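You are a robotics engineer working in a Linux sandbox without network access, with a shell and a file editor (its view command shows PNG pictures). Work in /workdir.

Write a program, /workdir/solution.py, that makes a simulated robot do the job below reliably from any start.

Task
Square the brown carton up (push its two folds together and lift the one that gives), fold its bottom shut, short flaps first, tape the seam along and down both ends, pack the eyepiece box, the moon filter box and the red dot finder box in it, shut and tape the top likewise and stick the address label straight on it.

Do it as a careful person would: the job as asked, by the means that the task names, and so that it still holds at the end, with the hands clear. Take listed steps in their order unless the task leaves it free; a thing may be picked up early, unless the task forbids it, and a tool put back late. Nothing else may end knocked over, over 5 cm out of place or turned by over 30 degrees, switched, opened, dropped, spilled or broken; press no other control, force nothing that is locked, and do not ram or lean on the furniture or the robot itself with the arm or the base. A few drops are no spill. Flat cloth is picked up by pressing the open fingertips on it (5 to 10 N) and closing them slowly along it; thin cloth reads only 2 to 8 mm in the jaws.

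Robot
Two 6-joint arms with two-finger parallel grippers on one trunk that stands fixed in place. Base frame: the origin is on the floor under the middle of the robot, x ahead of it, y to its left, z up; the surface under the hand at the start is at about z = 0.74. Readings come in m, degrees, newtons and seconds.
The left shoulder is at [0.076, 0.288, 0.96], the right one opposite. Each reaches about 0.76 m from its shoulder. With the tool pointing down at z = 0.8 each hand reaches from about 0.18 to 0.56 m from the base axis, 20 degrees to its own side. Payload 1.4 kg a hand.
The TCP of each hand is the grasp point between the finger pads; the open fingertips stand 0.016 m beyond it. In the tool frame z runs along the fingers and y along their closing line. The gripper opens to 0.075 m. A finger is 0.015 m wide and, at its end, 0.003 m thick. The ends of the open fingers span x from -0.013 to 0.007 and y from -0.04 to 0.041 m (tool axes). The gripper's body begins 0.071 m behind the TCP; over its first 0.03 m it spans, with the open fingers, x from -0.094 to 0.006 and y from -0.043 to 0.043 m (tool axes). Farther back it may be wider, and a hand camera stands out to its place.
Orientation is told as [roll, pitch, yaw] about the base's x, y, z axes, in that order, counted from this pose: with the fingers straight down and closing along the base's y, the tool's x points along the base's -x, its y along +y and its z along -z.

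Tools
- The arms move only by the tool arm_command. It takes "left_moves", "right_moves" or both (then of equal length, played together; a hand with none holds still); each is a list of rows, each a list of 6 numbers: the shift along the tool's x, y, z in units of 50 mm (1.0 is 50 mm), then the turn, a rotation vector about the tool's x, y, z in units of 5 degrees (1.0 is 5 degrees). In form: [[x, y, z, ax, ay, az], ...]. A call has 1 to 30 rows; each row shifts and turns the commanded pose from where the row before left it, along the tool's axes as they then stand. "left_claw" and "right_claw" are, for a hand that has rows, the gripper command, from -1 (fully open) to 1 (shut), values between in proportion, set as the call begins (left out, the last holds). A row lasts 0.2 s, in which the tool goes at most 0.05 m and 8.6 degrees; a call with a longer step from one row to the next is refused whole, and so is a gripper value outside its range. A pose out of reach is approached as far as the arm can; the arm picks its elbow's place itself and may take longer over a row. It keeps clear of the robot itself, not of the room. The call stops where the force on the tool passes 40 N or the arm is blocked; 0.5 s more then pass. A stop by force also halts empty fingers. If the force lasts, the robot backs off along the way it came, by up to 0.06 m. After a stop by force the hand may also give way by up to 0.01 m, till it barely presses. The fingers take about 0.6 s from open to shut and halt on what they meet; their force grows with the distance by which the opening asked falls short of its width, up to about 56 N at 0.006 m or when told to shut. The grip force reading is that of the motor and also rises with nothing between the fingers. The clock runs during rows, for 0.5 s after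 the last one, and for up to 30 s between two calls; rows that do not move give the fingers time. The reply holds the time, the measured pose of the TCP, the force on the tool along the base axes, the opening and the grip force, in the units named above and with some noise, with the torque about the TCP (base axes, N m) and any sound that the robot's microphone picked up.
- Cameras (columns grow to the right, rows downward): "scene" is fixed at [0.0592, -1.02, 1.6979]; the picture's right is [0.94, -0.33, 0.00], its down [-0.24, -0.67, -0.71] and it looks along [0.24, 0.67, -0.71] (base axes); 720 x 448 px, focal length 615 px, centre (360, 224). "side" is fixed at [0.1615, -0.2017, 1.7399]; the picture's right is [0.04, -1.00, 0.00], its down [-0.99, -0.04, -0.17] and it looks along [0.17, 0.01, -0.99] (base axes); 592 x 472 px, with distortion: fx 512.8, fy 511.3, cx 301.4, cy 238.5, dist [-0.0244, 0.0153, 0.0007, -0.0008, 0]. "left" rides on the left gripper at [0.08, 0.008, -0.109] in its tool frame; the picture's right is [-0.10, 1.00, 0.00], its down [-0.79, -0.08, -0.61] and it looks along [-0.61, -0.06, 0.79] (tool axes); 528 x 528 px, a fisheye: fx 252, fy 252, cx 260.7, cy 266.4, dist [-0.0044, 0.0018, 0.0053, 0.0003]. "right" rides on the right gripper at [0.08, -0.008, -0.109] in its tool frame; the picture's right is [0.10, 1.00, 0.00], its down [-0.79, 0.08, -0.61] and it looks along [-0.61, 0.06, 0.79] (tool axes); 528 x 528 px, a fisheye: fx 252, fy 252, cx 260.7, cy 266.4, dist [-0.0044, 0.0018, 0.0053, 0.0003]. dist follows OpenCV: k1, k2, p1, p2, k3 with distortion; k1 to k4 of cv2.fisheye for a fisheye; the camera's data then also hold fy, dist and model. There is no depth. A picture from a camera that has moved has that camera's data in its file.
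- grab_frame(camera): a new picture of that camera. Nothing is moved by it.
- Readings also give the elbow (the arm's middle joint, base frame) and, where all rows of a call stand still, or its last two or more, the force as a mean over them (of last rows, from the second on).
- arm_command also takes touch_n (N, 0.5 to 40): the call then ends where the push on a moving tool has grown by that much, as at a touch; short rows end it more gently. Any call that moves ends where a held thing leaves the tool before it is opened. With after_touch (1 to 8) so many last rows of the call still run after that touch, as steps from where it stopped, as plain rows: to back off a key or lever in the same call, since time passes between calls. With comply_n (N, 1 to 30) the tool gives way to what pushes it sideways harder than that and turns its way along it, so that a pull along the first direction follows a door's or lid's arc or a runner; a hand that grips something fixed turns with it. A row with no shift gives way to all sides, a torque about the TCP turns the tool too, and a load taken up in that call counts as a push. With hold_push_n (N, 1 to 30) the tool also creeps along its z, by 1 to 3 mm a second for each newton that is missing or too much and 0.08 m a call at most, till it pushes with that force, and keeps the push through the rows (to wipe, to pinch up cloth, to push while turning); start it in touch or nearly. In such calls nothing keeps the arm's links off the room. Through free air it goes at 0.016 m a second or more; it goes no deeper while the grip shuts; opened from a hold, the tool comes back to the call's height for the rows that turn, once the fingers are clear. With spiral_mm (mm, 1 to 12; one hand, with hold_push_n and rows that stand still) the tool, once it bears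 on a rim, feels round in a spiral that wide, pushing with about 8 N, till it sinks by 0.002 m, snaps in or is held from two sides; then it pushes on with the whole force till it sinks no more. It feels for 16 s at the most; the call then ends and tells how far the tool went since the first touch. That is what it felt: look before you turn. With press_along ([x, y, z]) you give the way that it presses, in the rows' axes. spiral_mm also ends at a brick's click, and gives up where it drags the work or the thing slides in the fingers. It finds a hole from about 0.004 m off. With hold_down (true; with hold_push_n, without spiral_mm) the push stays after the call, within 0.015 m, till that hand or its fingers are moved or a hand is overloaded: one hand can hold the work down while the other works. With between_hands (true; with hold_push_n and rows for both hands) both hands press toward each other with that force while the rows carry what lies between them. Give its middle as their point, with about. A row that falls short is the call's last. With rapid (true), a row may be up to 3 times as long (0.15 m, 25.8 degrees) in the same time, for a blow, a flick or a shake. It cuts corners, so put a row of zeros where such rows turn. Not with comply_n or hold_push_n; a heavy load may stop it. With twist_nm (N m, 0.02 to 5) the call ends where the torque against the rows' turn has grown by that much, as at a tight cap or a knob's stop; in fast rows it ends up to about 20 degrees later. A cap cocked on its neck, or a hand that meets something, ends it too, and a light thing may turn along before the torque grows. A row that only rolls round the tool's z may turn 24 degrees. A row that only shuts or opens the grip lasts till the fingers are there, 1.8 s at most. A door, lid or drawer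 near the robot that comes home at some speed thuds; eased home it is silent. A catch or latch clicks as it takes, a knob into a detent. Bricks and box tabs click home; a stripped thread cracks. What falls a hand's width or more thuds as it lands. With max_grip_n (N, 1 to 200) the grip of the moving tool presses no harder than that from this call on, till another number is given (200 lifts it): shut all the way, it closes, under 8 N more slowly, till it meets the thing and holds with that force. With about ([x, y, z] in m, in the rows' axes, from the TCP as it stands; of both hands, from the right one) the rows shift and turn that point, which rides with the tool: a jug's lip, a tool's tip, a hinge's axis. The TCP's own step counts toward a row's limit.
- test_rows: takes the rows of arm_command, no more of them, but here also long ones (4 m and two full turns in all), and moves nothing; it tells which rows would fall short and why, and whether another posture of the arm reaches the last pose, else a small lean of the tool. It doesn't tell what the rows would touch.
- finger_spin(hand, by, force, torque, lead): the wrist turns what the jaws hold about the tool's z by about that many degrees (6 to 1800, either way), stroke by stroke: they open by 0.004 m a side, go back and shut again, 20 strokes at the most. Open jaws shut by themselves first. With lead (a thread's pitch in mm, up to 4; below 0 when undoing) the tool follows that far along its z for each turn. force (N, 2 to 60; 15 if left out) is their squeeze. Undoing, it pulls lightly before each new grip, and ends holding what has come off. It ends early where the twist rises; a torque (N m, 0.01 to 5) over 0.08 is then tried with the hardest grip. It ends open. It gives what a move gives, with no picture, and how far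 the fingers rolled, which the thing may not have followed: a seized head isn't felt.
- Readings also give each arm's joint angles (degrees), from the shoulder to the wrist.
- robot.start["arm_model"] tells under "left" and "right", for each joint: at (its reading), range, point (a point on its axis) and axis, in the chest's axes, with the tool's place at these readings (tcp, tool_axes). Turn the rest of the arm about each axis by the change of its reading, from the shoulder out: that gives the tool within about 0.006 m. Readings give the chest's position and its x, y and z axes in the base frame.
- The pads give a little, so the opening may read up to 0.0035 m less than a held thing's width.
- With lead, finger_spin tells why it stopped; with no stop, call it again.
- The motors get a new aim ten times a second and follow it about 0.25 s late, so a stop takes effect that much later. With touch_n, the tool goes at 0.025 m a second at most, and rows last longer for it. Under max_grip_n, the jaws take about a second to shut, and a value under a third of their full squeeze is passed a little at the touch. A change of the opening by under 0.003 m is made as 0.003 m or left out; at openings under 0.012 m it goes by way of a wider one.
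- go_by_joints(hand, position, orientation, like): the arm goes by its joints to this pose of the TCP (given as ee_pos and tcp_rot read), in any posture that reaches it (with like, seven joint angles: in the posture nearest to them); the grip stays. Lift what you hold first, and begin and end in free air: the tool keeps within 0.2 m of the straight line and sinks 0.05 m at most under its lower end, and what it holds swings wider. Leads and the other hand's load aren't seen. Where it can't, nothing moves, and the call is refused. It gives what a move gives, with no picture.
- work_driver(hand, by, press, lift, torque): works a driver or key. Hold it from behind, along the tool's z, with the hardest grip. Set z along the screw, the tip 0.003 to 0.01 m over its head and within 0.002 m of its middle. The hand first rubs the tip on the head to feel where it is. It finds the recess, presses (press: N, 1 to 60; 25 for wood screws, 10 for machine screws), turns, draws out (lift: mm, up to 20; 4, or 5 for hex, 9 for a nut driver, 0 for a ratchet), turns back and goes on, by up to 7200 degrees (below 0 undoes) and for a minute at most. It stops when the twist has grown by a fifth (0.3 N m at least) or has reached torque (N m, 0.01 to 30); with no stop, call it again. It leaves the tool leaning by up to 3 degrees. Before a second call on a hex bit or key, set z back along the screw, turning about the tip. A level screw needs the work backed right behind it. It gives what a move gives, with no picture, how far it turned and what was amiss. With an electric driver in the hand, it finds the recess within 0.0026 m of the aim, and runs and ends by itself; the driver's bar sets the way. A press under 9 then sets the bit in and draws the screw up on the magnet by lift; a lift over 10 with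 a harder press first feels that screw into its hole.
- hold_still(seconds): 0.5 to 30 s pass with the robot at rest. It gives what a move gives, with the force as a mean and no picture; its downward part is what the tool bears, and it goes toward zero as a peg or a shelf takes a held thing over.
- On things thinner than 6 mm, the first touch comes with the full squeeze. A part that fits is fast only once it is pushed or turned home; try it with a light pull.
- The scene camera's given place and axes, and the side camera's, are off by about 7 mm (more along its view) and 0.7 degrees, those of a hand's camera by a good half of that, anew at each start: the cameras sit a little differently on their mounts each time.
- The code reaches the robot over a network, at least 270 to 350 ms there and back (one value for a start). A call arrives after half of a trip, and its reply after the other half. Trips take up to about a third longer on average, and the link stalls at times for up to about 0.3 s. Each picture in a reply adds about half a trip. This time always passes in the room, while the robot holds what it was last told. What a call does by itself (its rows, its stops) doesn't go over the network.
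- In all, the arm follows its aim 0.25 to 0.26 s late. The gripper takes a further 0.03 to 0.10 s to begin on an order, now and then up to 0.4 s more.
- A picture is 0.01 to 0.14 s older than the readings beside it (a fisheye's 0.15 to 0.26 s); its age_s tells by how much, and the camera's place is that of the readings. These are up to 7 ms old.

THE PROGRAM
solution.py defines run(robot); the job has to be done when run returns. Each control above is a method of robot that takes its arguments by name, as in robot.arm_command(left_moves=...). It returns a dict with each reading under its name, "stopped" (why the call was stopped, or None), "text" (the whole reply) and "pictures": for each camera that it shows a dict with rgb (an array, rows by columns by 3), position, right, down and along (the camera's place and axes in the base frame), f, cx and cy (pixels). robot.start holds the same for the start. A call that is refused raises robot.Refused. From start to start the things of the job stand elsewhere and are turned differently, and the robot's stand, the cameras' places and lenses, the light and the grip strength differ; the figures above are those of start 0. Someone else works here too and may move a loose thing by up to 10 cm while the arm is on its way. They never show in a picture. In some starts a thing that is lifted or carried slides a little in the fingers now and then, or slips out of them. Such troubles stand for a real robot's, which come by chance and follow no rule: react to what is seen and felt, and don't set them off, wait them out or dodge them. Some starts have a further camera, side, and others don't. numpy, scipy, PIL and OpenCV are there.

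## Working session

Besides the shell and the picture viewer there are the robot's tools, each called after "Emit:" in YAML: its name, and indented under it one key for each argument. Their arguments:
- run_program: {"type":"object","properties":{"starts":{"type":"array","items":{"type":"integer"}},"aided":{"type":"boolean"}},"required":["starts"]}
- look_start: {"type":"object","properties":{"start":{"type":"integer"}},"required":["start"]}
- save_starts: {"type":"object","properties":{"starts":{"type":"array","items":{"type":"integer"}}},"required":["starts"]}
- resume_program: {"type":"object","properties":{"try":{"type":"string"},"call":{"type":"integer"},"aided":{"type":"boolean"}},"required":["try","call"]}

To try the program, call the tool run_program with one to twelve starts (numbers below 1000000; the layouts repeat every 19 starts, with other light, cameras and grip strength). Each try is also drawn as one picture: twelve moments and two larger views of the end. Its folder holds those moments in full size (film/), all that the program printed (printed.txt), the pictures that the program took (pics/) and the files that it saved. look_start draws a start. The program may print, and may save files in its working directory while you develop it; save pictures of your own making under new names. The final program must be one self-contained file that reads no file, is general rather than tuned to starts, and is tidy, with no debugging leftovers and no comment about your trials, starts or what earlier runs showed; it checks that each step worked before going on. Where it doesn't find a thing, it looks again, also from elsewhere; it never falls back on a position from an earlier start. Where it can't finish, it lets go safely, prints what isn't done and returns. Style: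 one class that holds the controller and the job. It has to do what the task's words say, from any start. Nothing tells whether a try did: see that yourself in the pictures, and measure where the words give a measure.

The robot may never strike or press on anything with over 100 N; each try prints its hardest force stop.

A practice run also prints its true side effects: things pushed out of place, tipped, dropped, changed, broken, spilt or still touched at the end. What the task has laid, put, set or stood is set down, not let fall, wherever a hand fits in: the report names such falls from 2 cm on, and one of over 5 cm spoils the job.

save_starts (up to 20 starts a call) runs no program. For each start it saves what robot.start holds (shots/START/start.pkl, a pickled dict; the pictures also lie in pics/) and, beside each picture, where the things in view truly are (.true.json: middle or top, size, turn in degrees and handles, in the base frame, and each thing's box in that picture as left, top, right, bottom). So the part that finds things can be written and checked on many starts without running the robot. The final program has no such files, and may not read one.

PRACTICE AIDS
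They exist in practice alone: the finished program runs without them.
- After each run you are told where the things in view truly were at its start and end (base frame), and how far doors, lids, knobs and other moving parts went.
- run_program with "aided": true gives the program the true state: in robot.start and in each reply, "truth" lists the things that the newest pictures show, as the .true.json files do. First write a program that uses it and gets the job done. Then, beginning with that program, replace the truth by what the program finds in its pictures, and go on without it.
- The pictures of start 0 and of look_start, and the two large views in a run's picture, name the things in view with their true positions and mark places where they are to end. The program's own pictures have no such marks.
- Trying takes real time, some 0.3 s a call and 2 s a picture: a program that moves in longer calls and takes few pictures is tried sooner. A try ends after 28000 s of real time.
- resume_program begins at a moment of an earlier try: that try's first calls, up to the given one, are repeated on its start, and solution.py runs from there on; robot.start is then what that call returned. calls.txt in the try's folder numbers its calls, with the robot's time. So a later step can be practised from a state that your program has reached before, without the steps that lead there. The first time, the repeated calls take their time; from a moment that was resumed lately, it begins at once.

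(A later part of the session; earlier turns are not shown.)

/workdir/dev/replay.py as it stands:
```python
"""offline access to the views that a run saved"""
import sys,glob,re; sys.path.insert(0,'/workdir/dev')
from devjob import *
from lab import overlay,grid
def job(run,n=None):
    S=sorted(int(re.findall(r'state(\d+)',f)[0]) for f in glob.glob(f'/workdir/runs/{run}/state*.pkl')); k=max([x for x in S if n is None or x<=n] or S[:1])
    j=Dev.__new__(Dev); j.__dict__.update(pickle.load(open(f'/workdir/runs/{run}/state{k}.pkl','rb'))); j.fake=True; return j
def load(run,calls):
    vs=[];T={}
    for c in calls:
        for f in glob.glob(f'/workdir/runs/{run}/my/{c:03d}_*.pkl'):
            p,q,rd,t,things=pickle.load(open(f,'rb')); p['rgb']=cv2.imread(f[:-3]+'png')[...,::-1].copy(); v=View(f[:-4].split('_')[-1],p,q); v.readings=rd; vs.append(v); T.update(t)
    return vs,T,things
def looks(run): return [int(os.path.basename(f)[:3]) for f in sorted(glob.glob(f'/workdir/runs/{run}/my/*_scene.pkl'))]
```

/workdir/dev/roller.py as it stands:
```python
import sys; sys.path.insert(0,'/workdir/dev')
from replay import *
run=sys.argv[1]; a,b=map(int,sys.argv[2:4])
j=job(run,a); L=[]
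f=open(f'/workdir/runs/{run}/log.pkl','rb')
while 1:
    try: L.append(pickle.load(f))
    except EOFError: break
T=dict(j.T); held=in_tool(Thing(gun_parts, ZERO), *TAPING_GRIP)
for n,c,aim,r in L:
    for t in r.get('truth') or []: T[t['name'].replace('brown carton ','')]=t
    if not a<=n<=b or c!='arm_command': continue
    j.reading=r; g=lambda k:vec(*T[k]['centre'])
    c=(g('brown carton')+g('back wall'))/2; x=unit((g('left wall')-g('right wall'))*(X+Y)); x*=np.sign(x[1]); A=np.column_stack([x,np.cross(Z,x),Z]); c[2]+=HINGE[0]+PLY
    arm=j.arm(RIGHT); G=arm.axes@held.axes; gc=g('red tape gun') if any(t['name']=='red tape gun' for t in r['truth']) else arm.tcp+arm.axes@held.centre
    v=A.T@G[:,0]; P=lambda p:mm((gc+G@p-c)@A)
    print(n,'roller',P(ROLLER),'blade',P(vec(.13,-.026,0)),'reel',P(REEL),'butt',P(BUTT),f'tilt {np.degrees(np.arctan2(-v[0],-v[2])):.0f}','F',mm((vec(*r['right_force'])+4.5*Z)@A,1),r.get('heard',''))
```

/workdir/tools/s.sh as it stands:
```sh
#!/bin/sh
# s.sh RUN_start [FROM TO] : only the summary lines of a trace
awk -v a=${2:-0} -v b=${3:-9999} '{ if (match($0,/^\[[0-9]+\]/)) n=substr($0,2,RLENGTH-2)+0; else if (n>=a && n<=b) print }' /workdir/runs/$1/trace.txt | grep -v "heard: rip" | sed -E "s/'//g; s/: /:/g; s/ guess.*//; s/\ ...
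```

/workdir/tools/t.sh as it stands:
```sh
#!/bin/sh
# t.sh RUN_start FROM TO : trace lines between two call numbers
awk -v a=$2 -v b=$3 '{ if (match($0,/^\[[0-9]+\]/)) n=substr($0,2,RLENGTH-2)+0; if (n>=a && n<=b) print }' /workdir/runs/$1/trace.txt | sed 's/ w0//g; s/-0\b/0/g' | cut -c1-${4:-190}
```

Emit:
run_program:
  starts: [2,5,8,17,1,7]
  aided: true

```text
start 2: the program ran to its end; ended at 217 s after 108 calls; force stops 1, the hardest at 40 N; side effects: none; picture: runs/071_start2/film.png
truly, at the start (base frame, m): brown carton middle [0.363, -0.044, 0.742], turned -88.0 degrees; eyepiece box middle [0.427, 0.162, 0.771], turned 168.0 degrees; brown carton inside top [0.318, -0.045, 0.818], turned -88.0 degrees; moon filter box middle [0.358, 0.176, 0.761], turned 168.0 degrees; red dot finder box middle [0.29, 0.19, 0.769], turned 168.0 degrees; address label middle [0.543, 0.246, 0.815], turned -101.0 degrees; brown carton left wall middle [0.362, -0.014, 0.748], turned to 2.0 degrees (shut 90.0, open 0.0); brown carton left bottom flap middle [0.277, -0.016, 0.748], turned to 0.0 degrees (shut 90.0, open 0.0); brown carton front bottom flap middle [0.274, -0.047, 0.742], turned to 0.0 degrees (shut 90.0, open 0.0); goods board middle [0.358, 0.176, 0.744], turned 168.0 degrees; brown carton back wall middle [0.367, -0.194, 0.751], turned to 178.0 degrees (shut 90.0, open 0.0); brown carton back bottom flap middle [0.278, -0.196, 0.751], turned to 0.0 degrees (shut 90.0, open 0.0); brown carton left top flap middle [0.447, -0.011, 0.748], turned to 0.0 degrees (shut 90.0, open 0.0); brown carton front top flap middle [0.452, -0.041, 0.742], turned to 0.0 degrees (shut 90.0, open 0.0); brown carton right wall middle [0.368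, -0.224, 0.744], turned to 2.0 degrees (shut 90.0, open 0.0); brown carton right bottom flap middle [0.283, -0.226, 0.744], turned to -0.0 degrees (shut 90.0, open 0.0)
truly, at the end (base frame, m): brown carton middle [0.368, -0.186, 0.866], turned -24.0 degrees; eyepiece box middle [0.427, 0.162, 0.771], turned 168.0 degrees; brown carton inside top [0.399, -0.116, 0.911], turned -24.0 degrees; moon filter box middle [0.358, 0.176, 0.761], turned 168.0 degrees; red dot finder box middle [0.29, 0.19, 0.769], turned 168.0 degrees; address label middle [0.543, 0.246, 0.815], turned -101.0 degrees; brown carton left bottom flap middle [0.334, -0.098, 0.951], turned to -1.4 degrees (shut 90.0, open 0.0); brown carton front bottom flap middle [0.367, -0.187, 0.955], turned to -1.3 degrees (shut 90.0, open 0.0); brown carton back bottom flap middle [0.495, -0.101, 0.955], turned to -0.5 degrees (shut 90.0, open 0.0); brown carton left wall middle [0.335, -0.099, 0.866], turned to 56.8 degrees (shut 90.0, open 0.0); brown carton back wall middle [0.495, -0.102, 0.866], turned to 123.2 degrees (shut 90.0, open 0.0); brown carton right bottom flap middle [0.528, -0.188, 0.951], turned to 1.5 degrees (shut 90.0, open 0.0); brown carton left top flap middle [0.335, -0.099, 0.782], turned to 0.4 degrees (shut 90.0, open 0.0); brown carton right wall middle [0.528, -0.189, 0.866], turned to 56.8 degrees (shut 90.0, open 0.0); brown carton front top flap middle [0.368, -0.186, 0.778], turned to 1.0 degrees (shut 90.0, open 0.0); brown carton back top flap middle [0.495, -0.102, 0.778], turned to -0.2 degrees (shut 90.0, open 0.0)
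truly, parts that move: brown carton left wall turns from 90 (shut) to 0 (open) degrees: 2 at the start, 2 to 134.2 on the way, 56.8 at the end; brown carton left bottom flap turns from 90 (shut) to 0 (open) degrees: 0 at the start, -1.8 to 6.7 on the way, -1.4 at the end; brown carton front bottom flap turns from 90 (shut) to 0 (open) degrees: 0 at the start, -1.5 to 1.2 on the way, -1.3 at the end; brown carton back wall turns from 90 (shut) to 0 (open) degrees: 178 at the start, 45.8 to 178 on the way, 123.2 at the end; brown carton back bottom flap turns from 90 (shut) to 0 (open) degrees: 0 at the start, -7.5 to 0 on the way, -0.5 at the end; brown carton left top flap turns from 90 (shut) to 0 (open) degrees: 0 at the start, 0 to 0.4 on the way, 0.4 at the end; brown carton front top flap turns from 90 (shut) to 0 (open) degrees: 0 at the start, 0 to 1.3 on the way, 1 at the end; brown carton right wall turns from 90 (shut) to 0 (open) degrees: 2 at the start, 2 to 134.2 on the way, 56.8 at the end
Trying to fold the short bottom flaps: no free way was found for the hands.
   at 69
Trying to fold the short bottom flaps: the carton was lost from sight.
   at 80
Trying to fold the short bottom flaps: the carton was lost from sight.
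   at 89
Trying to fold the short bottom flaps: the carton was lost from sight.
   at 98
Trying to fold the short bottom flaps: the carton was lost from sight.
   at 107
UNFINISHED 3 fold the short bottom flaps
stage 2 calls 108 cpu 66 wall 277

start 5: the program ran to its end; ended at 1341 s after 688 calls; force stops 0; side effects: none; picture: runs/071_start5/film.png
truly, at the start (base frame, m): brown carton middle [0.406, -0.152, 0.742], turned -72.0 degrees; eyepiece box middle [0.453, 0.121, 0.771], turned 122.0 degrees; brown carton inside top [0.363, -0.166, 0.819], turned -72.0 degrees; moon filter box middle [0.416, 0.18, 0.761], turned 122.0 degrees; red dot finder box middle [0.379, 0.239, 0.769], turned 122.0 degrees; address label middle [0.59, 0.117, 0.815], turned -75.0 degrees; goods board middle [0.416, 0.18, 0.744], turned 122.0 degrees; brown carton left bottom flap middle [0.316, -0.15, 0.748], turned to 0.0 degrees (shut 90.0, open 0.0); brown carton front bottom flap middle [0.321, -0.179, 0.742], turned to -0.0 degrees (shut 90.0, open 0.0); brown carton left wall middle [0.396, -0.123, 0.748], turned to 2.0 degrees (shut 90.0, open 0.0); brown carton back bottom flap middle [0.368, -0.322, 0.751], turned to 0.0 degrees (shut 90.0, open 0.0); brown carton left top flap middle [0.477, -0.097, 0.748], turned to 0.0 degrees (shut 90.0, open 0.0); brown carton front top flap middle [0.49, -0.125, 0.742], turned to -0.0 degrees (shut 90.0, open 0.0); brown carton back wall middle [0.452, -0.295, 0.751], turned to 178.0 degrees (shut 90.0, open 0.0); brown carton right bottom flap middle [0.381, -0.349, 0.744], turned to -0.0 degrees (shut 90.0, open 0.0); label feeder middle [0.616, 0.123, 0.777], turned -75.0 degrees
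truly, at the end (base frame, m): brown carton middle [0.469, -0.074, 0.792], turned -51.0 degrees; eyepiece box middle [0.378, -0.117, 0.768], turned 128.0 degrees; moon filter box middle [0.389, -0.137, 0.801], turned 128.0 degrees; red dot finder box middle [0.418, -0.144, 0.766], turned 128.0 degrees; address label middle [0.388, -0.129, 0.845], turned -142.0 degrees; brown carton back top flap middle [0.377, -0.144, 0.843], turned to 90.1 degrees (shut 90.0, open 0.0); brown carton right top flap middle [0.452, -0.174, 0.839], turned to 89.8 degrees (shut 90.0, open 0.0); red tape gun middle [0.455, -0.507, 0.769], turned 8.0 degrees; brown carton back wall middle [0.347, -0.169, 0.792], turned to 88.7 degrees (shut 90.0, open 0.0); brown carton right wall middle [0.475, -0.204, 0.792], turned to 91.3 degrees (shut 90.0, open 0.0); goods board middle [0.416, 0.18, 0.744], turned 122.0 degrees; brown carton front top flap middle [0.439, -0.098, 0.843], turned to 90.0 degrees (shut 90.0, open 0.0); brown carton left top flap middle [0.364, -0.069, 0.839], turned to 89.8 degrees (shut 90.0, open 0.0); brown carton back bottom flap middle [0.377, -0.144, 0.742], turned to 90.0 degrees (shut 90.0, open 0.0); brown carton front bottom flap middle [0.439, -0.098, 0.742], turned to 90.0 degrees (shut 90.0, open 0.0); brown carton left wall middle [0.34, -0.039, 0.792], turned to 91.3 degrees (shut 90.0, open 0.0)
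truly, parts that move: brown carton left bottom flap turns from 90 (shut) to 0 (open) degrees: 0 at the start, 0 to 155.7 on the way, 89.7 at the end; brown carton front bottom flap turns from 90 (shut) to 0 (open) degrees: -0 at the start, -2.8 to 90.4 on the way, 90 at the end; brown carton left wall turns from 90 (shut) to 0 (open) degrees: 2 at the start, 2 to 135 on the way, 91.3 at the end; brown carton back bottom flap turns from 90 (shut) to 0 (open) degrees: 0 at the start, -6.3 to 90.3 on the way, 90 at the end; brown carton left top flap turns from 90 (shut) to 0 (open) degrees: 0 at the start, 0 to 149.9 on the way, 89.8 at the end; brown carton front top flap turns from 90 (shut) to 0 (open) degrees: -0 at the start, -2.6 to 90.3 on the way, 90 at the end; brown carton back wall turns from 90 (shut) to 0 (open) degrees: 178 at the start, 45 to 178 on the way, 88.7 at the end; brown carton right bottom flap turns from 90 (shut) to 0 (open) degrees: -0 at the start, -0 to 144.1 on the way, 89.7 at the end
Trying to tape the bottom: the tape does not run all the way.
   at 211
Trying to tape the bottom: the gun is no longer where it was.
   at 231
Trying to lay it down: the carton did not lie down.
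   at 309
Trying to pack the moon filter box: the moon filter box is no longer where it was.
   at 414
Trying to pack the moon filter box: there is no place where the hands can get at the work.
   at 439
  label sc0.81 skew -1.3 at 8,20,53 true skew -1.0 z845,846
stage 18 calls 688 cpu 229 wall 1364

start 8: the program ran to its end; ended at 834 s after 418 calls; force stops 0; side effects: none; picture: runs/071_start8/film.png
truly, at the start (base frame, m): brown carton middle [0.44, -0.17, 0.742], turned -90.0 degrees; eyepiece box middle [0.428, 0.209, 0.771], turned -180.0 degrees; brown carton inside top [0.395, -0.17, 0.818], turned -90.0 degrees; moon filter box middle [0.358, 0.209, 0.761], turned -180.0 degrees; red dot finder box middle [0.288, 0.209, 0.769], turned -180.0 degrees; address label middle [0.564, 0.11, 0.815], turned -90.0 degrees; goods board middle [0.358, 0.209, 0.744], turned -180.0 degrees; brown carton left bottom flap middle [0.355, -0.14, 0.748], turned to 0.0 degrees (shut 90.0, open 0.0); brown carton front bottom flap middle [0.351, -0.17, 0.742], turned to 0.0 degrees (shut 90.0, open 0.0); brown carton left wall middle [0.44, -0.14, 0.748], turned to 2.0 degrees (shut 90.0, open 0.0); brown carton back bottom flap middle [0.351, -0.32, 0.751], turned to 0.0 degrees (shut 90.0, open 0.0); label feeder middle [0.59, 0.11, 0.777], turned -90.0 degrees; brown carton left top flap middle [0.525, -0.14, 0.748], turned to 0.0 degrees (shut 90.0, open 0.0); brown carton right bottom flap middle [0.355, -0.35, 0.744], turned to -0.0 degrees (shut 90.0, open 0.0); brown carton back wall middle [0.44, -0.32, 0.751], turned to 178.0 degrees (shut 90.0, open 0.0); brown carton front top flap middle [0.529, -0.17, 0.742], turned to 0.0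 degrees (shut 90.0, open 0.0)
truly, at the end (base frame, m): brown carton middle [0.338, -0.139, 0.866], turned -51.0 degrees; eyepiece box middle [0.428, 0.209, 0.771], turned -180.0 degrees; brown carton inside top [0.397, -0.09, 0.911], turned -51.0 degrees; moon filter box middle [0.358, 0.209, 0.761], turned -180.0 degrees; red dot finder box middle [0.288, 0.209, 0.769], turned -180.0 degrees; address label middle [0.564, 0.11, 0.815], turned -90.0 degrees; brown carton left bottom flap middle [0.355, -0.04, 0.913], turned to 90.0 degrees (shut 90.0, open 0.0); red tape gun middle [0.409, -0.471, 0.769], turned 94.0 degrees; brown carton front bottom flap middle [0.367, -0.115, 0.917], turned to 90.3 degrees (shut 90.0, open 0.0); brown carton left wall middle [0.333, -0.01, 0.866], turned to 87.4 degrees (shut 90.0, open 0.0); brown carton back bottom flap middle [0.432, -0.071, 0.917], turned to 90.3 degrees (shut 90.0, open 0.0); brown carton back wall middle [0.461, -0.047, 0.866], turned to 92.6 degrees (shut 90.0, open 0.0); brown carton right bottom flap middle [0.444, -0.145, 0.913], turned to 90.1 degrees (shut 90.0, open 0.0); brown carton left top flap middle [0.333, -0.01, 0.782], turned to 0.0 degrees (shut 90.0, open 0.0); brown carton right wall middle [0.467, -0.176, 0.866], turned to 87.4 degrees (shut 90.0, open 0.0); yellow lead middle [0.613, -0.648, 0.743]
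truly, parts that move: brown carton left bottom flap turns from 90 (shut) to 0 (open) degrees: 0 at the start, 0 to 143.3 on the way, 90 at the end; brown carton front bottom flap turns from 90 (shut) to 0 (open) degrees: 0 at the start, -7.4 to 90.4 on the way, 90.3 at the end; brown carton left wall turns from 90 (shut) to 0 (open) degrees: 2 at the start, 2 to 135 on the way, 87.4 at the end; brown carton back bottom flap turns from 90 (shut) to 0 (open) degrees: 0 at the start, -6.4 to 90.3 on the way, 90.3 at the end; brown carton left top flap turns from 90 (shut) to 0 (open) degrees: 0 at the start, 0 to 0 on the way, 0 at the end; brown carton right bottom flap turns from 90 (shut) to 0 (open) degrees: -0 at the start, -0 to 150.3 on the way, 90.1 at the end; brown carton back wall turns from 90 (shut) to 0 (open) degrees: 178 at the start, 45 to 178 on the way, 92.6 at the end; brown carton front top flap turns from 90 (shut) to 0 (open) degrees: 0 at the start, -3.1 to 3.6 on the way, -0.5 at the end
Trying to stand it bottom up: the carton did not stand up.
   at 73
Trying to tape the bottom: the tape does not run all the way.
   at 248
Trying to tape the bottom: the tape did not get onto the top.
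   at 278
Trying to tape the bottom: the tape did not get onto the top.
   at 319
Trying to tape the bottom: the tape did not get onto the top.
   at 357
Trying to tape the bottom: the tape did not get onto the top.
   at 411
UNFINISHED 5 tape the bottom
stage 4 calls 418 cpu 127 wall 861

start 17: the program ran to its end; ended at 883 s after 430 calls; force stops 1, the hardest at 40 N; side effects: none; picture: runs/071_start17/film.png
truly, at the start (base frame, m): brown carton middle [0.39, -0.17, 0.742], turned -90.0 degrees; eyepiece box middle [0.393, 0.14, 0.771], turned -153.0 degrees; brown carton inside top [0.345, -0.17, 0.818], turned -90.0 degrees; moon filter box middle [0.331, 0.108, 0.761], turned -153.0 degrees; red dot finder box middle [0.269, 0.076, 0.769], turned -153.0 degrees; address label middle [0.514, 0.11, 0.815], turned -90.0 degrees; goods board middle [0.331, 0.108, 0.744], turned -153.0 degrees; brown carton front bottom flap middle [0.301, -0.17, 0.742], turned to 0.0 degrees (shut 90.0, open 0.0); brown carton left bottom flap middle [0.305, -0.14, 0.748], turned to 0.0 degrees (shut 90.0, open 0.0); brown carton back bottom flap middle [0.301, -0.32, 0.751], turned to 0.0 degrees (shut 90.0, open 0.0); brown carton left wall middle [0.39, -0.14, 0.748], turned to 2.0 degrees (shut 90.0, open 0.0); brown carton back wall middle [0.39, -0.32, 0.751], turned to 178.0 degrees (shut 90.0, open 0.0); label feeder middle [0.54, 0.11, 0.777], turned -90.0 degrees; brown carton right bottom flap middle [0.305, -0.35, 0.744], turned to -0.0 degrees (shut 90.0, open 0.0); brown carton right wall middle [0.39, -0.35, 0.744], turned to 2.0 degrees (shut 90.0, open 0.0); brown carton left top flap middle [0.475, -0.14, 0.748], turned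 to 0.0 degrees (shut 90.0, open 0.0)
truly, at the end (base frame, m): brown carton middle [0.39, -0.196, 0.866], turned -42.0 degrees; eyepiece box middle [0.393, 0.14, 0.771], turned -153.0 degrees; brown carton inside top [0.442, -0.14, 0.911], turned -42.0 degrees; moon filter box middle [0.331, 0.108, 0.761], turned -153.0 degrees; red dot finder box middle [0.269, 0.076, 0.769], turned -153.0 degrees; address label middle [0.514, 0.11, 0.815], turned -90.0 degrees; brown carton left bottom flap middle [0.39, -0.091, 0.913], turned to 90.0 degrees (shut 90.0, open 0.0); brown carton front bottom flap middle [0.416, -0.168, 0.917], turned to 90.3 degrees (shut 90.0, open 0.0); brown carton back bottom flap middle [0.464, -0.108, 0.917], turned to 90.3 degrees (shut 90.0, open 0.0); brown carton left wall middle [0.361, -0.066, 0.866], turned to 92.0 degrees (shut 90.0, open 0.0); brown carton right bottom flap middle [0.489, -0.185, 0.913], turned to 90.0 degrees (shut 90.0, open 0.0); brown carton back wall middle [0.49, -0.079, 0.866], turned to 88.0 degrees (shut 90.0, open 0.0); brown carton right wall middle [0.519, -0.21, 0.866], turned to 92.0 degrees (shut 90.0, open 0.0); brown carton left top flap middle [0.361, -0.066, 0.782], turned to -0.0 degrees (shut 90.0, open 0.0); brown carton front top flap middle [0.39, -0.196, 0.778], turned to 1.0 degrees (shut 90.0, open 0.0); brown carton back top flap middle [0.49, -0.079, 0.778], turned to -0.9 degrees (shut 90.0, open 0.0)
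truly, parts that move: brown carton front bottom flap turns from 90 (shut) to 0 (open) degrees: 0 at the start, -4.3 to 90.3 on the way, 90.3 at the end; brown carton left bottom flap turns from 90 (shut) to 0 (open) degrees: 0 at the start, 0 to 149.4 on the way, 90 at the end; brown carton back bottom flap turns from 90 (shut) to 0 (open) degrees: 0 at the start, -6 to 90.3 on the way, 90.3 at the end; brown carton left wall turns from 90 (shut) to 0 (open) degrees: 2 at the start, 2 to 135 on the way, 92 at the end; brown carton back wall turns from 90 (shut) to 0 (open) degrees: 178 at the start, 45 to 178 on the way, 88 at the end; brown carton right bottom flap turns from 90 (shut) to 0 (open) degrees: -0 at the start, -0 to 144.5 on the way, 90 at the end; brown carton right wall turns from 90 (shut) to 0 (open) degrees: 2 at the start, 2 to 135 on the way, 92 at the end; brown carton left top flap turns from 90 (shut) to 0 (open) degrees: 0 at the start, 0 to 0 on the way, -0 at the end
Trying to tape the bottom: the tape does not run all the way.
   at 209
Trying to tape the bottom: the tape does not run all the way.
   at 262
Trying to tape the bottom: the tape does not run all the way.
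   at 321
Trying to tape the bottom: the tape does not run all the way.
   at 375
Trying to tape the bottom: the tape does not run all the way.
   at 429
UNFINISHED 5 tape the bottom
stage 4 calls 430 cpu 70 wall 887

start 1: the program ran to its end; ended at 386 s after 229 calls; force stops 0; side effects: none; picture: runs/071_start1/film.png
truly, at the start (base frame, m): brown carton middle [0.409, -0.209, 0.742], turned -77.0 degrees; eyepiece box middle [0.487, 0.023, 0.771], turned 121.0 degrees; brown carton inside top [0.366, -0.219, 0.818], turned -77.0 degrees; moon filter box middle [0.451, 0.083, 0.761], turned 121.0 degrees; red dot finder box middle [0.415, 0.143, 0.769], turned 121.0 degrees; address label middle [0.626, 0.132, 0.815], turned -101.0 degrees; brown carton left bottom flap middle [0.32, -0.199, 0.748], turned to 0.0 degrees (shut 90.0, open 0.0); brown carton left wall middle [0.403, -0.18, 0.748], turned to 2.0 degrees (shut 90.0, open 0.0); brown carton front bottom flap middle [0.323, -0.229, 0.742], turned to 0.0 degrees (shut 90.0, open 0.0); brown carton left top flap middle [0.485, -0.161, 0.748], turned to 0.0 degrees (shut 90.0, open 0.0); brown carton front top flap middle [0.496, -0.19, 0.742], turned to 0.0 degrees (shut 90.0, open 0.0); brown carton back bottom flap middle [0.356, -0.375, 0.751], turned to 0.0 degrees (shut 90.0, open 0.0); goods board middle [0.451, 0.083, 0.744], turned 121.0 degrees; brown carton back wall middle [0.443, -0.356, 0.751], turned to 178.0 degrees (shut 90.0, open 0.0); brown carton right bottom flap middle [0.366, -0.404, 0.744], turned to -0.0 degrees (shut 90.0, open 0.0); brown carton right wall middle [0.449, -0.385, 0.744], turned to 2.0 degrees (shut 90.0, open 0.0)
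truly, at the end (base frame, m): brown carton middle [0.373, -0.263, 0.866], turned -57.0 degrees; eyepiece box middle [0.487, 0.023, 0.771], turned 121.0 degrees; brown carton inside top [0.438, -0.222, 0.911], turned -57.0 degrees; moon filter box middle [0.451, 0.083, 0.761], turned 121.0 degrees; red dot finder box middle [0.415, 0.143, 0.769], turned 121.0 degrees; address label middle [0.626, 0.132, 0.815], turned -101.0 degrees; brown carton front bottom flap middle [0.374, -0.263, 0.955], turned to 1.4 degrees (shut 90.0, open 0.0); brown carton back bottom flap middle [0.5, -0.188, 0.955], turned to 10.2 degrees (shut 90.0, open 0.0); brown carton left bottom flap middle [0.401, -0.167, 0.916], turned to 86.0 degrees (shut 90.0, open 0.0); brown carton left wall middle [0.381, -0.134, 0.866], turned to 87.7 degrees (shut 90.0, open 0.0); brown carton back wall middle [0.505, -0.185, 0.866], turned to 92.3 degrees (shut 90.0, open 0.0); brown carton right bottom flap middle [0.478, -0.281, 0.915], turned to 86.8 degrees (shut 90.0, open 0.0); brown carton left top flap middle [0.381, -0.134, 0.782], turned to 0.0 degrees (shut 90.0, open 0.0); brown carton right wall middle [0.498, -0.314, 0.866], turned to 87.7 degrees (shut 90.0, open 0.0); brown carton back top flap middle [0.505, -0.185, 0.778], turned to 0.2 degrees (shut 90.0, open 0.0); brown carton front top flap middle [0.374, -0.263, 0.778], turned to 0.8 degrees (shut 90.0, open 0.0)
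truly, parts that move: brown carton left bottom flap turns from 90 (shut) to 0 (open) degrees: 0 at the start, -0.6 to 145.9 on the way, 86 at the end; brown carton left wall turns from 90 (shut) to 0 (open) degrees: 2 at the start, 2 to 135 on the way, 87.7 at the end; brown carton front bottom flap turns from 90 (shut) to 0 (open) degrees: 0 at the start, -3.3 to 8.7 on the way, 1.4 at the end; brown carton left top flap turns from 90 (shut) to 0 (open) degrees: 0 at the start, 0 to 0 on the way, 0 at the end; brown carton front top flap turns from 90 (shut) to 0 (open) degrees: 0 at the start, 0 to 4 on the way, 0.8 at the end; brown carton back bottom flap turns from 90 (shut) to 0 (open) degrees: 0 at the start, -6.4 to 22.5 on the way, 10.2 at the end; brown carton back wall turns from 90 (shut) to 0 (open) degrees: 178 at the start, 45 to 178 on the way, 92.3 at the end; brown carton right bottom flap turns from 90 (shut) to 0 (open) degrees: -0 at the start, -0 to 146.4 on the way, 86.8 at the end
Trying to fold the long bottom flaps: a flap sprang back.
   at 137
Trying to fold the long bottom flaps: a flap sprang back.
   at 159
Trying to fold the long bottom flaps: a flap sprang back.
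   at 182
Trying to fold the long bottom flaps: a flap sprang back.
   at 206
Trying to fold the long bottom flaps: a flap sprang back.
   at 228
UNFINISHED 4 fold the long bottom flaps
stage 3 calls 229 cpu 51 wall 383

start 7: the program ran to its end; ended at 822 s after 366 calls; force stops 0; side effects: none; picture: runs/071_start7/film.png
truly, at the start (base frame, m): brown carton middle [0.497, -0.099, 0.742], turned -75.0 degrees; eyepiece box middle [0.462, 0.297, 0.771], turned -101.0 degrees; brown carton inside top [0.454, -0.111, 0.818], turned -75.0 degrees; moon filter box middle [0.449, 0.228, 0.761], turned -101.0 degrees; red dot finder box middle [0.436, 0.159, 0.769], turned -101.0 degrees; address label middle [0.611, 0.138, 0.815], turned -60.0 degrees; brown carton left bottom flap middle [0.407, -0.092, 0.748], turned to 0.0 degrees (shut 90.0, open 0.0); brown carton front bottom flap middle [0.411, -0.122, 0.742], turned to 0.0 degrees (shut 90.0, open 0.0); brown carton left wall middle [0.489, -0.07, 0.748], turned to 2.0 degrees (shut 90.0, open 0.0); goods board middle [0.449, 0.228, 0.744], turned -101.0 degrees; brown carton back bottom flap middle [0.449, -0.267, 0.751], turned to 0.0 degrees (shut 90.0, open 0.0); brown carton right bottom flap middle [0.461, -0.295, 0.744], turned to -0.0 degrees (shut 90.0, open 0.0); brown carton back wall middle [0.535, -0.244, 0.751], turned to 178.0 degrees (shut 90.0, open 0.0); brown carton left top flap middle [0.571, -0.048, 0.748], turned to 0.0 degrees (shut 90.0, open 0.0); brown carton front top flap middle [0.583, -0.076, 0.742], turned to 0.0 degrees (shut 90.0, open 0.0); brown carton right wall middle [0.543, -0.273, 0.744], turned to 2.0 degrees (shut 90.0, open 0.0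)
truly, at the end (base frame, m): brown carton middle [0.491, -0.163, 0.866], turned -39.0 degrees; eyepiece box middle [0.462, 0.297, 0.771], turned -101.0 degrees; brown carton inside top [0.54, -0.103, 0.911], turned -39.0 degrees; moon filter box middle [0.449, 0.228, 0.761], turned -101.0 degrees; red dot finder box middle [0.436, 0.159, 0.769], turned -101.0 degrees; address label middle [0.611, 0.138, 0.815], turned -60.0 degrees; brown carton left bottom flap middle [0.487, -0.061, 0.913], turned to 90.0 degrees (shut 90.0, open 0.0); brown carton back bottom flap middle [0.566, -0.075, 0.917], turned to 90.2 degrees (shut 90.0, open 0.0); brown carton back wall middle [0.59, -0.045, 0.866], turned to 90.9 degrees (shut 90.0, open 0.0); brown carton left wall middle [0.458, -0.036, 0.866], turned to 89.1 degrees (shut 90.0, open 0.0); brown carton front bottom flap middle [0.515, -0.133, 0.917], turned to 90.3 degrees (shut 90.0, open 0.0); brown carton right bottom flap middle [0.594, -0.147, 0.913], turned to 90.0 degrees (shut 90.0, open 0.0); brown carton right wall middle [0.623, -0.172, 0.866], turned to 89.1 degrees (shut 90.0, open 0.0); brown carton left top flap middle [0.458, -0.036, 0.782], turned to -0.0 degrees (shut 90.0, open 0.0); brown carton back top flap middle [0.59, -0.045, 0.778], turned to 0.7 degrees (shut 90.0, open 0.0); label feeder middle [0.633, 0.151, 0.777], turned -60.0 degrees
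truly, parts that move: brown carton left bottom flap turns from 90 (shut) to 0 (open) degrees: 0 at the start, 0 to 144.8 on the way, 90 at the end; brown carton front bottom flap turns from 90 (shut) to 0 (open) degrees: 0 at the start, -3.8 to 90.3 on the way, 90.3 at the end; brown carton left wall turns from 90 (shut) to 0 (open) degrees: 2 at the start, 2 to 135 on the way, 89.1 at the end; brown carton back bottom flap turns from 90 (shut) to 0 (open) degrees: 0 at the start, -5.8 to 90.3 on the way, 90.2 at the end; brown carton right bottom flap turns from 90 (shut) to 0 (open) degrees: -0 at the start, -0 to 149 on the way, 90 at the end; brown carton back wall turns from 90 (shut) to 0 (open) degrees: 178 at the start, 45 to 178 on the way, 90.9 at the end; brown carton left top flap turns from 90 (shut) to 0 (open) degrees: 0 at the start, 0 to 0 on the way, -0 at the end; brown carton front top flap turns from 90 (shut) to 0 (open) degrees: 0 at the start, -1.9 to 3.4 on the way, 0.3 at the end
Trying to tape the bottom: the tape does not run all the way.
   at 223
Trying to tape the bottom: the tape does not run all the way.
   at 281
Trying to lay it down: there is no place where the hands can get at the work.
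   at 342
Trying to lay it down: there is no place where the hands can get at the work.
   at 350
Trying to lay it down: there is no place where the hands can get at the work.
   at 355
Trying to lay it down: there is no place where the hands can get at the work.
   at 360
Trying to lay it down: there is no place where the hands can get at the work.
   at 365
UNFINISHED 6 lay it down
stage 5 calls 366 cpu 498 wall 1203
```

```bash
cd /workdir; tools/s.sh 071_start2 0 82; for s in 5 8 17 7; do echo "#### $s"; grep -E "taped|edge|snap" runs/071_start$s/trace.txt | cut -c1-100; done
```

```text
 survey eye -9,-0 y2 gun -2,4 y0 fee -12,-1 y1 car -5,1 sign 586,-126
== 16 0 t=15 
 16 drag l0.4/t18a60c76 r0.4/t18a-30c-76
 track 23 sc56 at 312,-148,746 y-100 err -7,-1,-0 y0.1 W2/2 fl 0,0,0,0 {}
 23 push_f l3.7/t30a73c170 r2.3/t7a-66c170
 track 35 sc52 at 314,-190,806 y-97 err -3,4,-1 y0.5 W56/58 fl 0,0,0,0 {}
 35 overbe l0.4/t54a90c180 r1.2/t0a-180c-103
 > stopped in row 11 (right hand):the force on the tool passed its limit at 40 N (the readings are from after the stop); the comma
 track 46 sc48 at 312,-177,817 y-98 err -7,-6,0 y1.5 W77/77 fl 0,0,0,0 {}
== 46 1 t=105 
 46 stand_ l3.4/t49a-0c-0 r0.6/t27a130c-93
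 track 58 sc58,25 at 410,-119,866 y128 err -7,-1,0 y-0.7 W75/74 fl 1,3,2,1 {}
== 58 2 t=139 
 58 bend l1.2/t36a160c-144 r0.9/t54a-101c-108
 > stopped in row 4 (left hand):the held thing left the tool; the commanded pose is now the measured one
 track 69 sc at 410,-119,866 y128 err -24,23,-1 y-29.7 W75/53 fl 1,52,2,1 {}
 let go at 69
 track 80 sc30,32 at 410,-119,866 y128 err -21,25,0 y-27.7 W75/57 fl 1,52,2,1 {}
 let go at 80
#### 5
  edge 184 miss 3,-2,0 bias 6,1,2
  edge 195 miss 7,-4,-4 bias 1,-4,2
     > heard: snap
  taped 74,72,66,61,59,57,57,8,10,3,58,60,61
  edge 262 miss -3,-1,4 bias 2,3,2
  edge 273 miss 5,-4,-2 bias 1,-4,2
     > heard: snap
  taped 77,80,76,70,67,59,54,19,17,17,42,42,50
     > heard: snap, rip
  edge 598 miss 9,-0,2 bias 7,2,5
  edge 609 miss 6,-1,-2 bias 1,-0,5
     > heard: rip, snap, rip
     > heard: rip, snap
  taped 77,84,81,73,67,59,50,63,67,58,52,48,42
#### 8
  edge 222 miss 3,-1,7 bias 4,2,5
  edge 233 miss 7,-2,-4 bias -0,2,0
     > heard: snap
  taped 62,69,66,59,55,59,54,5,4,2,0,0,0
  edge 276 miss -4,-4,4 bias -2,0,2
  edge 317 miss -3,-2,6 bias 6,1,4
  edge 355 miss 1,-4,1 bias 4,-1,-1
  edge 409 miss 2,2,-2 bias 1,4,-2
#### 17
  edge 182 miss 1,-1,1 bias 1,0,-1
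  edge 193 miss 3,-1,-6 bias -0,-1,-1
     > heard: snap
  taped 84,82,79,77,73,65,55,0,0,0,68,72,63
  edge 235 miss -5,-1,-1 bias -3,2,-3
  edge 246 miss 3,4,-7 bias 0,1,-3
     > heard: snap
  taped 83,83,84,75,69,70,57,0,0,0,72,78,74
  edge 291 miss 8,-8,14 bias 3,-3,1
  edge 303 miss 6,-5,5 bias -1,-7,1
     > heard: snap
  taped 84,85,81,75,72,67,53,0,0,0,61,63,63
  edge 347 miss 1,1,-4 bias -2,1,-2
  edge 358 miss -2,1,-6 bias -4,-1,-2
     > heard: snap
  taped 82,82,80,78,71,66,53,0,0,0,63,57,73
  edge 402 miss 1,-0,-6 bias -3,-1,-4
  edge 413 miss 2,2,-9 bias -2,-2,-4
     > heard: snap, rip
     > heard: snap
  taped 85,83,81,81,71,65,55,0,0,0,73,67,66
#### 7
  edge 195 miss -4,-3,0 bias 1,0,3
  edge 206 miss 1,2,-6 bias -0,-2,-2
     > heard: snap
  taped 78,70,65,64,68,72,75,30,35,33,1,0,1
     > heard: snap, rip
  edge 253 miss 35,-1,2 bias 34,1,5
  edge 264 miss 5,0,-3 bias 1,-3,5
     > heard: snap, rip
     > heard: snap
  taped 76,71,63,63,66,73,72,33,32,29,1,0,14
  edge 314 miss 24,-5,2 bias 23,-4,5
  edge 325 miss 3,-3,1 bias 1,-7,5
     > heard: snap
  taped 83,76,67,62,62,67,70,22,17,31,66,73,70
```

```bash
cd /workdir && for s in 5 8 17 7; do grep -B1 "  taped" runs/071_start$s/trace.txt | grep track | awk '{printf "%s ", $2}'; echo; done; python dev/faces.py 71_5:210 71_8:247 71_17:208 71_7:222
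```

```text
211 289 628 
248 
209 262 321 375 429 
223 281 342 
```

View /workdir/v/m.png

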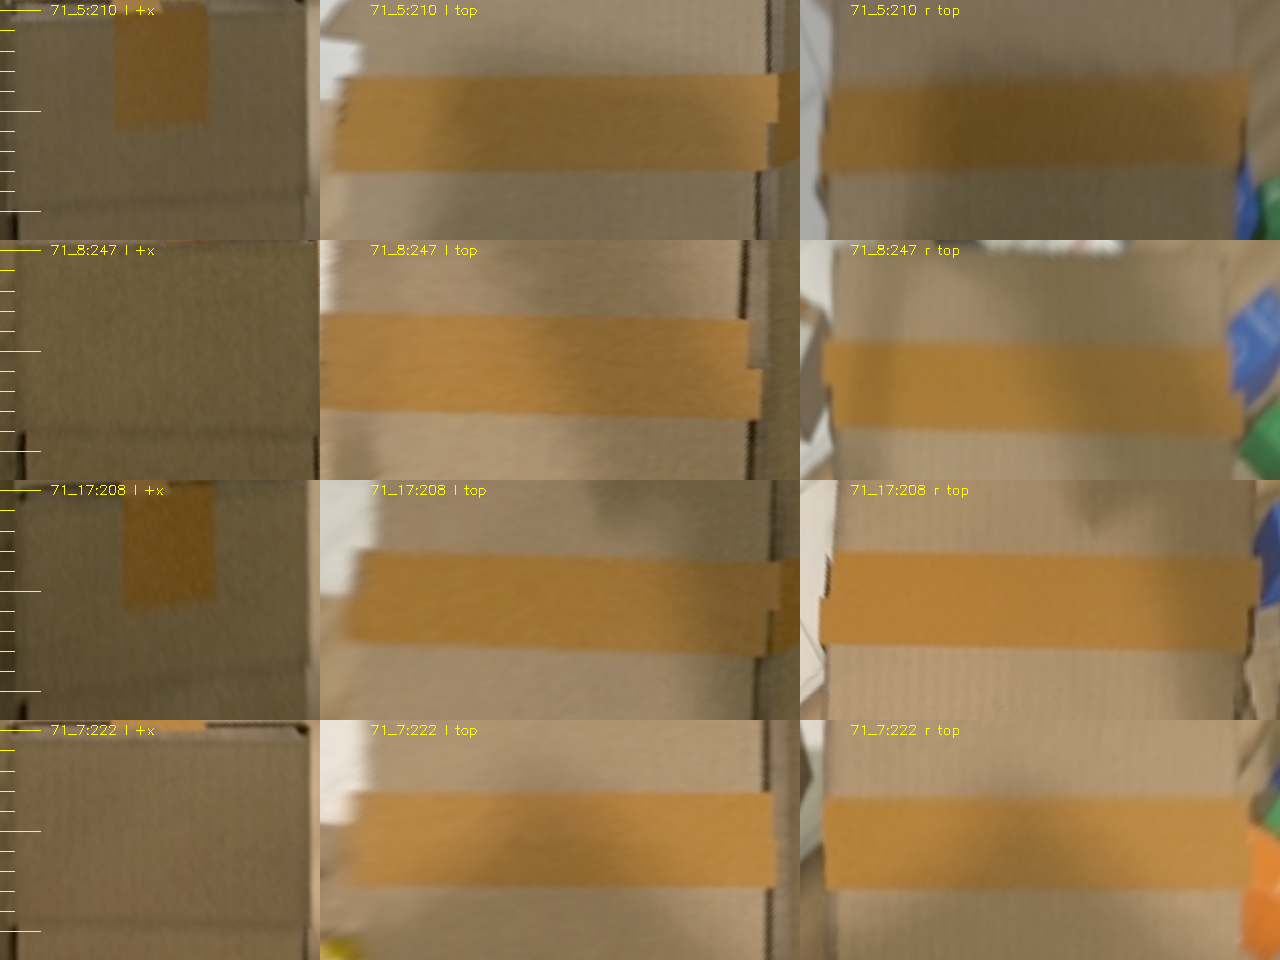

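```bash
cd /workdir && python dev/roller.py 071_start8 218 238; python dev/roller.py 071_start7 204 210;  python dev/roller.py 071_start17 191 197; python dev/roller.py 071_start5 193 199; tools/t.sh 071_start8 231 237 170
```

```text
218 roller -115,15,-37 blade -141,14,-31 reel -195,11,54 butt -204,12,232 tilt -11 F -7,1,-1 rip
219 roller -116,16,-11 blade -141,14,-5 reel -195,12,80 butt -203,13,258 tilt -11 F -6,0,-2 rip
220 roller -119,14,-11 blade -145,13,-4 reel -197,12,82 butt -201,13,260 tilt -10 F -2,-0,1 
221 roller -109,14,10 blade -134,14,18 reel -183,14,106 butt -181,18,284 tilt -8 F -2,-1,2 
222 roller -96,16,13 blade -122,15,21 reel -173,14,107 butt -176,16,285 tilt -10 F 0,0,-0 
223 roller -90,15,11 blade -116,14,18 reel -168,13,104 butt -172,15,282 tilt -10 F -1,1,8 rip
224 roller -39,17,11 blade -64,16,20 reel -107,14,111 butt -95,15,288 tilt -5 F -2,-1,8 rip, rip
225 roller -39,16,11 blade -64,15,20 reel -107,13,111 butt -95,14,288 tilt -5 F -1,-0,9 
226 roller -39,16,11 blade -64,15,20 reel -107,13,111 butt -95,14,288 tilt -5 F -1,-0,9 
227 roller 18,11,10 blade -3,10,27 reel -17,9,127 butt 50,11,292 tilt 13 F -1,-2,8 rip, rip
228 roller 52,6,10 blade 37,6,31 reel 51,7,131 butt 160,10,272 tilt 29 F -1,-1,8 rip
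229 roller 87,9,8 blade 77,9,33 reel 112,11,127 butt 249,15,241 tilt 41 F -2,0,8 rip
230 roller 87,9,8 blade 77,9,33 reel 112,11,127 butt 249,15,241 tilt 41 F -1,0,8 
231 roller 88,10,8 blade 78,10,33 reel 113,11,127 butt 250,17,241 tilt 41 F -1,0,9 
232 roller 126,13,-5 blade 115,12,19 reel 149,11,114 butt 284,12,230 tilt 41 F -1,-1,1 rip
233 roller 152,9,-31 blade 141,9,-6 reel 175,9,89 butt 309,12,205 tilt 40 F -1,1,0 
234 roller 122,24,-25 blade 114,23,0 reel 154,18,92 butt 297,8,198 tilt 45 F 6,-2,1 
235 roller 122,16,-79 blade 113,15,-54 reel 153,9,39 butt 294,-1,146 tilt 44 F 4,0,2 
236 roller 131,-9,-48 blade 113,-8,-28 reel 117,-7,72 butt 211,-6,224 tilt 23 F 3,-1,1 snap
237 roller 169,-9,23 blade 158,-9,47 reel 191,-8,142 butt 325,-5,260 tilt 40 F -1,0,-0 
238 roller 169,-9,23 blade 158,-9,47 reel 191,-8,142 butt 325,-5,260 tilt 40 F -0,0,-1 
204 roller 80,10,9 blade 69,10,34 reel 106,11,127 butt 244,14,240 tilt 42 F -0,-0,10 
205 roller 103,12,9 blade 93,12,34 reel 131,13,127 butt 271,13,237 tilt 43 F -2,2,4 rip
206 roller 135,10,-28 blade 124,10,-3 reel 160,9,91 butt 296,9,205 tilt 41 F 0,-1,1 
207 roller 121,18,-28 blade 111,17,-4 reel 150,13,89 butt 290,4,198 tilt 43 F 6,-1,2 
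208 roller 121,11,-75 blade 112,11,-50 reel 150,6,43 butt 290,-3,153 tilt 43 F 6,0,1 
209 roller 128,-12,-48 blade 111,-11,-28 reel 115,-7,72 butt 209,-4,224 tilt 23 F 5,0,-0 snap
210 roller 151,-5,23 blade 141,-4,47 reel 177,-4,141 butt 314,-4,254 tilt 42 F -1,-0,-1 
191 roller 79,-5,9 blade 68,-4,33 reel 103,-4,128 butt 239,-4,243 tilt 41 F -0,1,8 
192 roller 101,0,9 blade 91,0,33 reel 128,-1,127 butt 268,-4,238 tilt 43 F -1,0,3 rip
193 roller 134,-3,-26 blade 124,-3,-1 reel 159,-4,93 butt 295,-5,208 tilt 41 F 1,0,1 
194 roller 123,6,-24 blade 114,6,1 reel 153,-1,93 butt 295,-17,199 tilt 44 F 7,-2,0 rip
195 roller 124,-0,-75 blade 115,-1,-50 reel 154,-8,43 butt 295,-24,150 tilt 44 F 6,1,2 rip
196 roller 132,-22,-50 blade 114,-20,-30 reel 118,-19,70 butt 212,-21,222 tilt 23 F 5,-1,-0 snap
197 roller 155,-21,26 blade 144,-20,51 reel 179,-21,145 butt 316,-28,259 tilt 41 F -0,0,-1 
193 roller 87,5,8 blade 76,4,32 reel 111,5,127 butt 247,6,242 tilt 41 F -0,1,7 
194 roller 117,10,6 blade 106,9,30 reel 142,8,124 butt 279,8,238 tilt 42 F -2,2,0 rip
195 roller 143,5,-20 blade 132,4,4 reel 167,5,99 butt 303,7,214 tilt 41 F -0,-1,1 
196 roller 121,15,-19 blade 112,15,6 reel 152,11,99 butt 295,5,206 tilt 44 F 8,-1,2 
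197 roller 122,12,-69 blade 112,11,-44 reel 152,7,49 butt 293,1,156 tilt 44 F 6,0,2 rip
198 roller 130,-7,-49 blade 112,-7,-29 reel 116,-6,71 butt 209,-1,223 tilt 23 F 5,0,-0 snap
199 roller 157,-7,31 blade 147,-7,56 reel 182,-5,150 butt 318,-1,265 tilt 41 F -1,2,-1 
[231] 465 lay_ta |l 391,14,929 e42,-39,91 F-2,4,19 |r 283,50,1097 e8,-4,21 F0,-1,4 w22 held -4,13,-8 hd -5,15,-7 
[232] 467 roll |l 391,13,929 e41,-39,91 F-1,4,20 |r 261,74,1087 e0,-1,-11 F1,0,-3 w22 held -4,17,-6 hd -4,18,-7 G=278,44,1055,-47,90 bT=-1
     > heard: rip
[233] 471 round_ |l 391,13,929 e41,-39,91 F-2,4,20 |r 246,92,1064 e-5,3,-18 F0,-2,-4 w22 held -4,20,-7 hd -4,21,-7 G=262,64,1030,-45,90
  edge 233 miss 7,-2,-4 bias 0,2,0
[234] 473 roll |l 392,12,929 e42,-41,91 F-1,1,17 |r 259,73,1061 e-18,33,-9 F-3,5,-3 w22 held -6,21,-9 hd -6,21,-10 C=353,-132,866,-47,90 G=271,43,1031,-50,89
[235] 475 roll |l 392,12,929 e42,-41,91 F-1,2,18 |r 265,78,1010 e-18,28,-3 F-3,3,-3 w22 held -4,20,-8 hd -4,21,-9 G=279,47,978,-50,88
[236] 478 lay_ta |l 392,11,929 e43,-41,91 F-1,3,18 |r 311,44,1067 e-14,16,-20 F-2,3,-3 w22 held -1,19,-6 hd -1,19,-7 G=320,24,1022,-43,92
     > heard: snap
[237] 481 lay_ta |l 392,11,929 e43,-41,91 F-1,2,18 |r 247,109,1120 e-2,5,-30 F0,-1,-5 w22 held -3,20,-6 hd -3,21,-6 G=264,83,1084,-44,91
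```

```bash
cd /workdir && python dev/roller.py 071_start8 270 279;  python dev/roller.py 071_start8 313 319 | cut -c1-32,70-; python dev/roller.py 071_start7 249 255| cut -c1-32,70-; tools/s.sh 071_start8 40 75; tools/s.sh 071_start5 211 232
```

```text
270 roller -143,20,-68 blade -169,19,-61 reel -221,19,25 butt -226,19,203 tilt -10 F 0,-0,0 
271 roller -141,22,-68 blade -166,21,-61 reel -219,19,25 butt -224,19,203 tilt -10 F -0,-1,0 
272 roller -115,32,-62 blade -141,31,-56 reel -196,28,28 butt -207,25,206 tilt -12 F -9,-0,2 
273 roller -115,22,-36 blade -141,21,-29 reel -196,19,55 butt -206,18,233 tilt -12 F -6,2,-1 
274 roller -114,23,-14 blade -140,23,-8 reel -196,20,76 butt -208,18,254 tilt -13 F -7,-0,-1 
275 roller -117,20,-12 blade -143,20,-5 reel -197,18,80 butt -204,17,258 tilt -11 F 0,1,-1 
276 roller -102,20,11 blade -127,20,18 reel -178,19,105 butt -180,20,283 tilt -9 F 0,-0,1 
277 roller -102,20,10 blade -127,19,17 reel -178,19,104 butt -179,20,282 tilt -9 F -3,-0,10 
278 roller -49,21,11 blade -74,21,21 reel -115,21,113 butt -99,22,290 tilt -3 F -2,-1,9 
279 roller -58,33,51 blade -82,32,61 reel -123,32,153 butt -104,35,330 tilt -3 F -0,-0,-1 
313 roller -116,22,-42 blade -14,227 tilt -12 F -7,1,-2 
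314 roller -115,22,-20 blade -14,248 tilt -12 F -6,1,-1 
315 roller -118,21,-16 blade -14255 tilt -10 F -1,-0,-0 
316 roller -112,18,6 blade -137,81 tilt -7 F -2,0,1 
317 roller -105,21,10 blade -130283 tilt -9 F -0,0,-1 
318 roller -104,20,9 blade -129,83 tilt -8 F -3,1,10 
319 roller -54,18,11 blade -78,1 tilt -1 F -2,-1,8 
249 roller -118,15,-58 blade -14,212 tilt -11 F -11,-0,2 
250 roller -117,8,-30 blade -143 tilt -11 F -6,-0,-1 rip
251 roller -109,5,7 blade -135,5lt -12 F -6,0,4 rip
252 roller -79,4,9 blade -106,2,lt -14 F 2,2,2 snap, rip
253 roller -61,7,10 blade -87,6,lt -10 F -2,-2,0 
254 roller -57,7,9 blade -83,7,1t -10 F -1,0,7 rip
255 roller -7,12,9 blade -31,11, -5 F -2,-2,8 rip, rip
 track 51 sc54 at 368,-157,818 y-86 err -2,-4,-1 y0.2 W82/85 fl 0,0,0,0 {}
== 51 1 t=135 
 51 stand_ l4.3/t35a-0c-0 r0.3/t27a130c-108
 track 73 sc18,35,23,55 at 397,-183,817 y-103 err -5,-8,0 y1.2 W79/77 fl 0,0,0,0 {}
 let go at 73
 track 78 sc53 at 397,-182,817 y-103 err -5,-7,0 y1.0 W79/77 fl 0,0,0,0 {}
 78 stand_ l2.8/t35a-0c-0 r0.3/t18a150c-91
 > right hand out of reach, approached as far as the arm can:row 2 (row 2:joint 4 at its end (1 is at the shoulder); short by 0.00
 > right hand out of reach, approached as far as the arm can:row 1 (row 1:joint 4 at its end (1 is at the shoulder); short by 0.00
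 track 219 sc59 at 439,-136,866 y131 err -1,2,0 y-0.8 W93/92 fl 89,90,89,90 {lB:92, fB:90, bB:90, rB:90}
 find 226 gun sc38 at 458,-476,769 y89 err 14,2,0 y16.1
 226 take r5.1/t10a-180c-0
 stayed False 231 gun sc30 at 458,-476,769 y89 err 14,2,0 y16.1
 let go at 231
```

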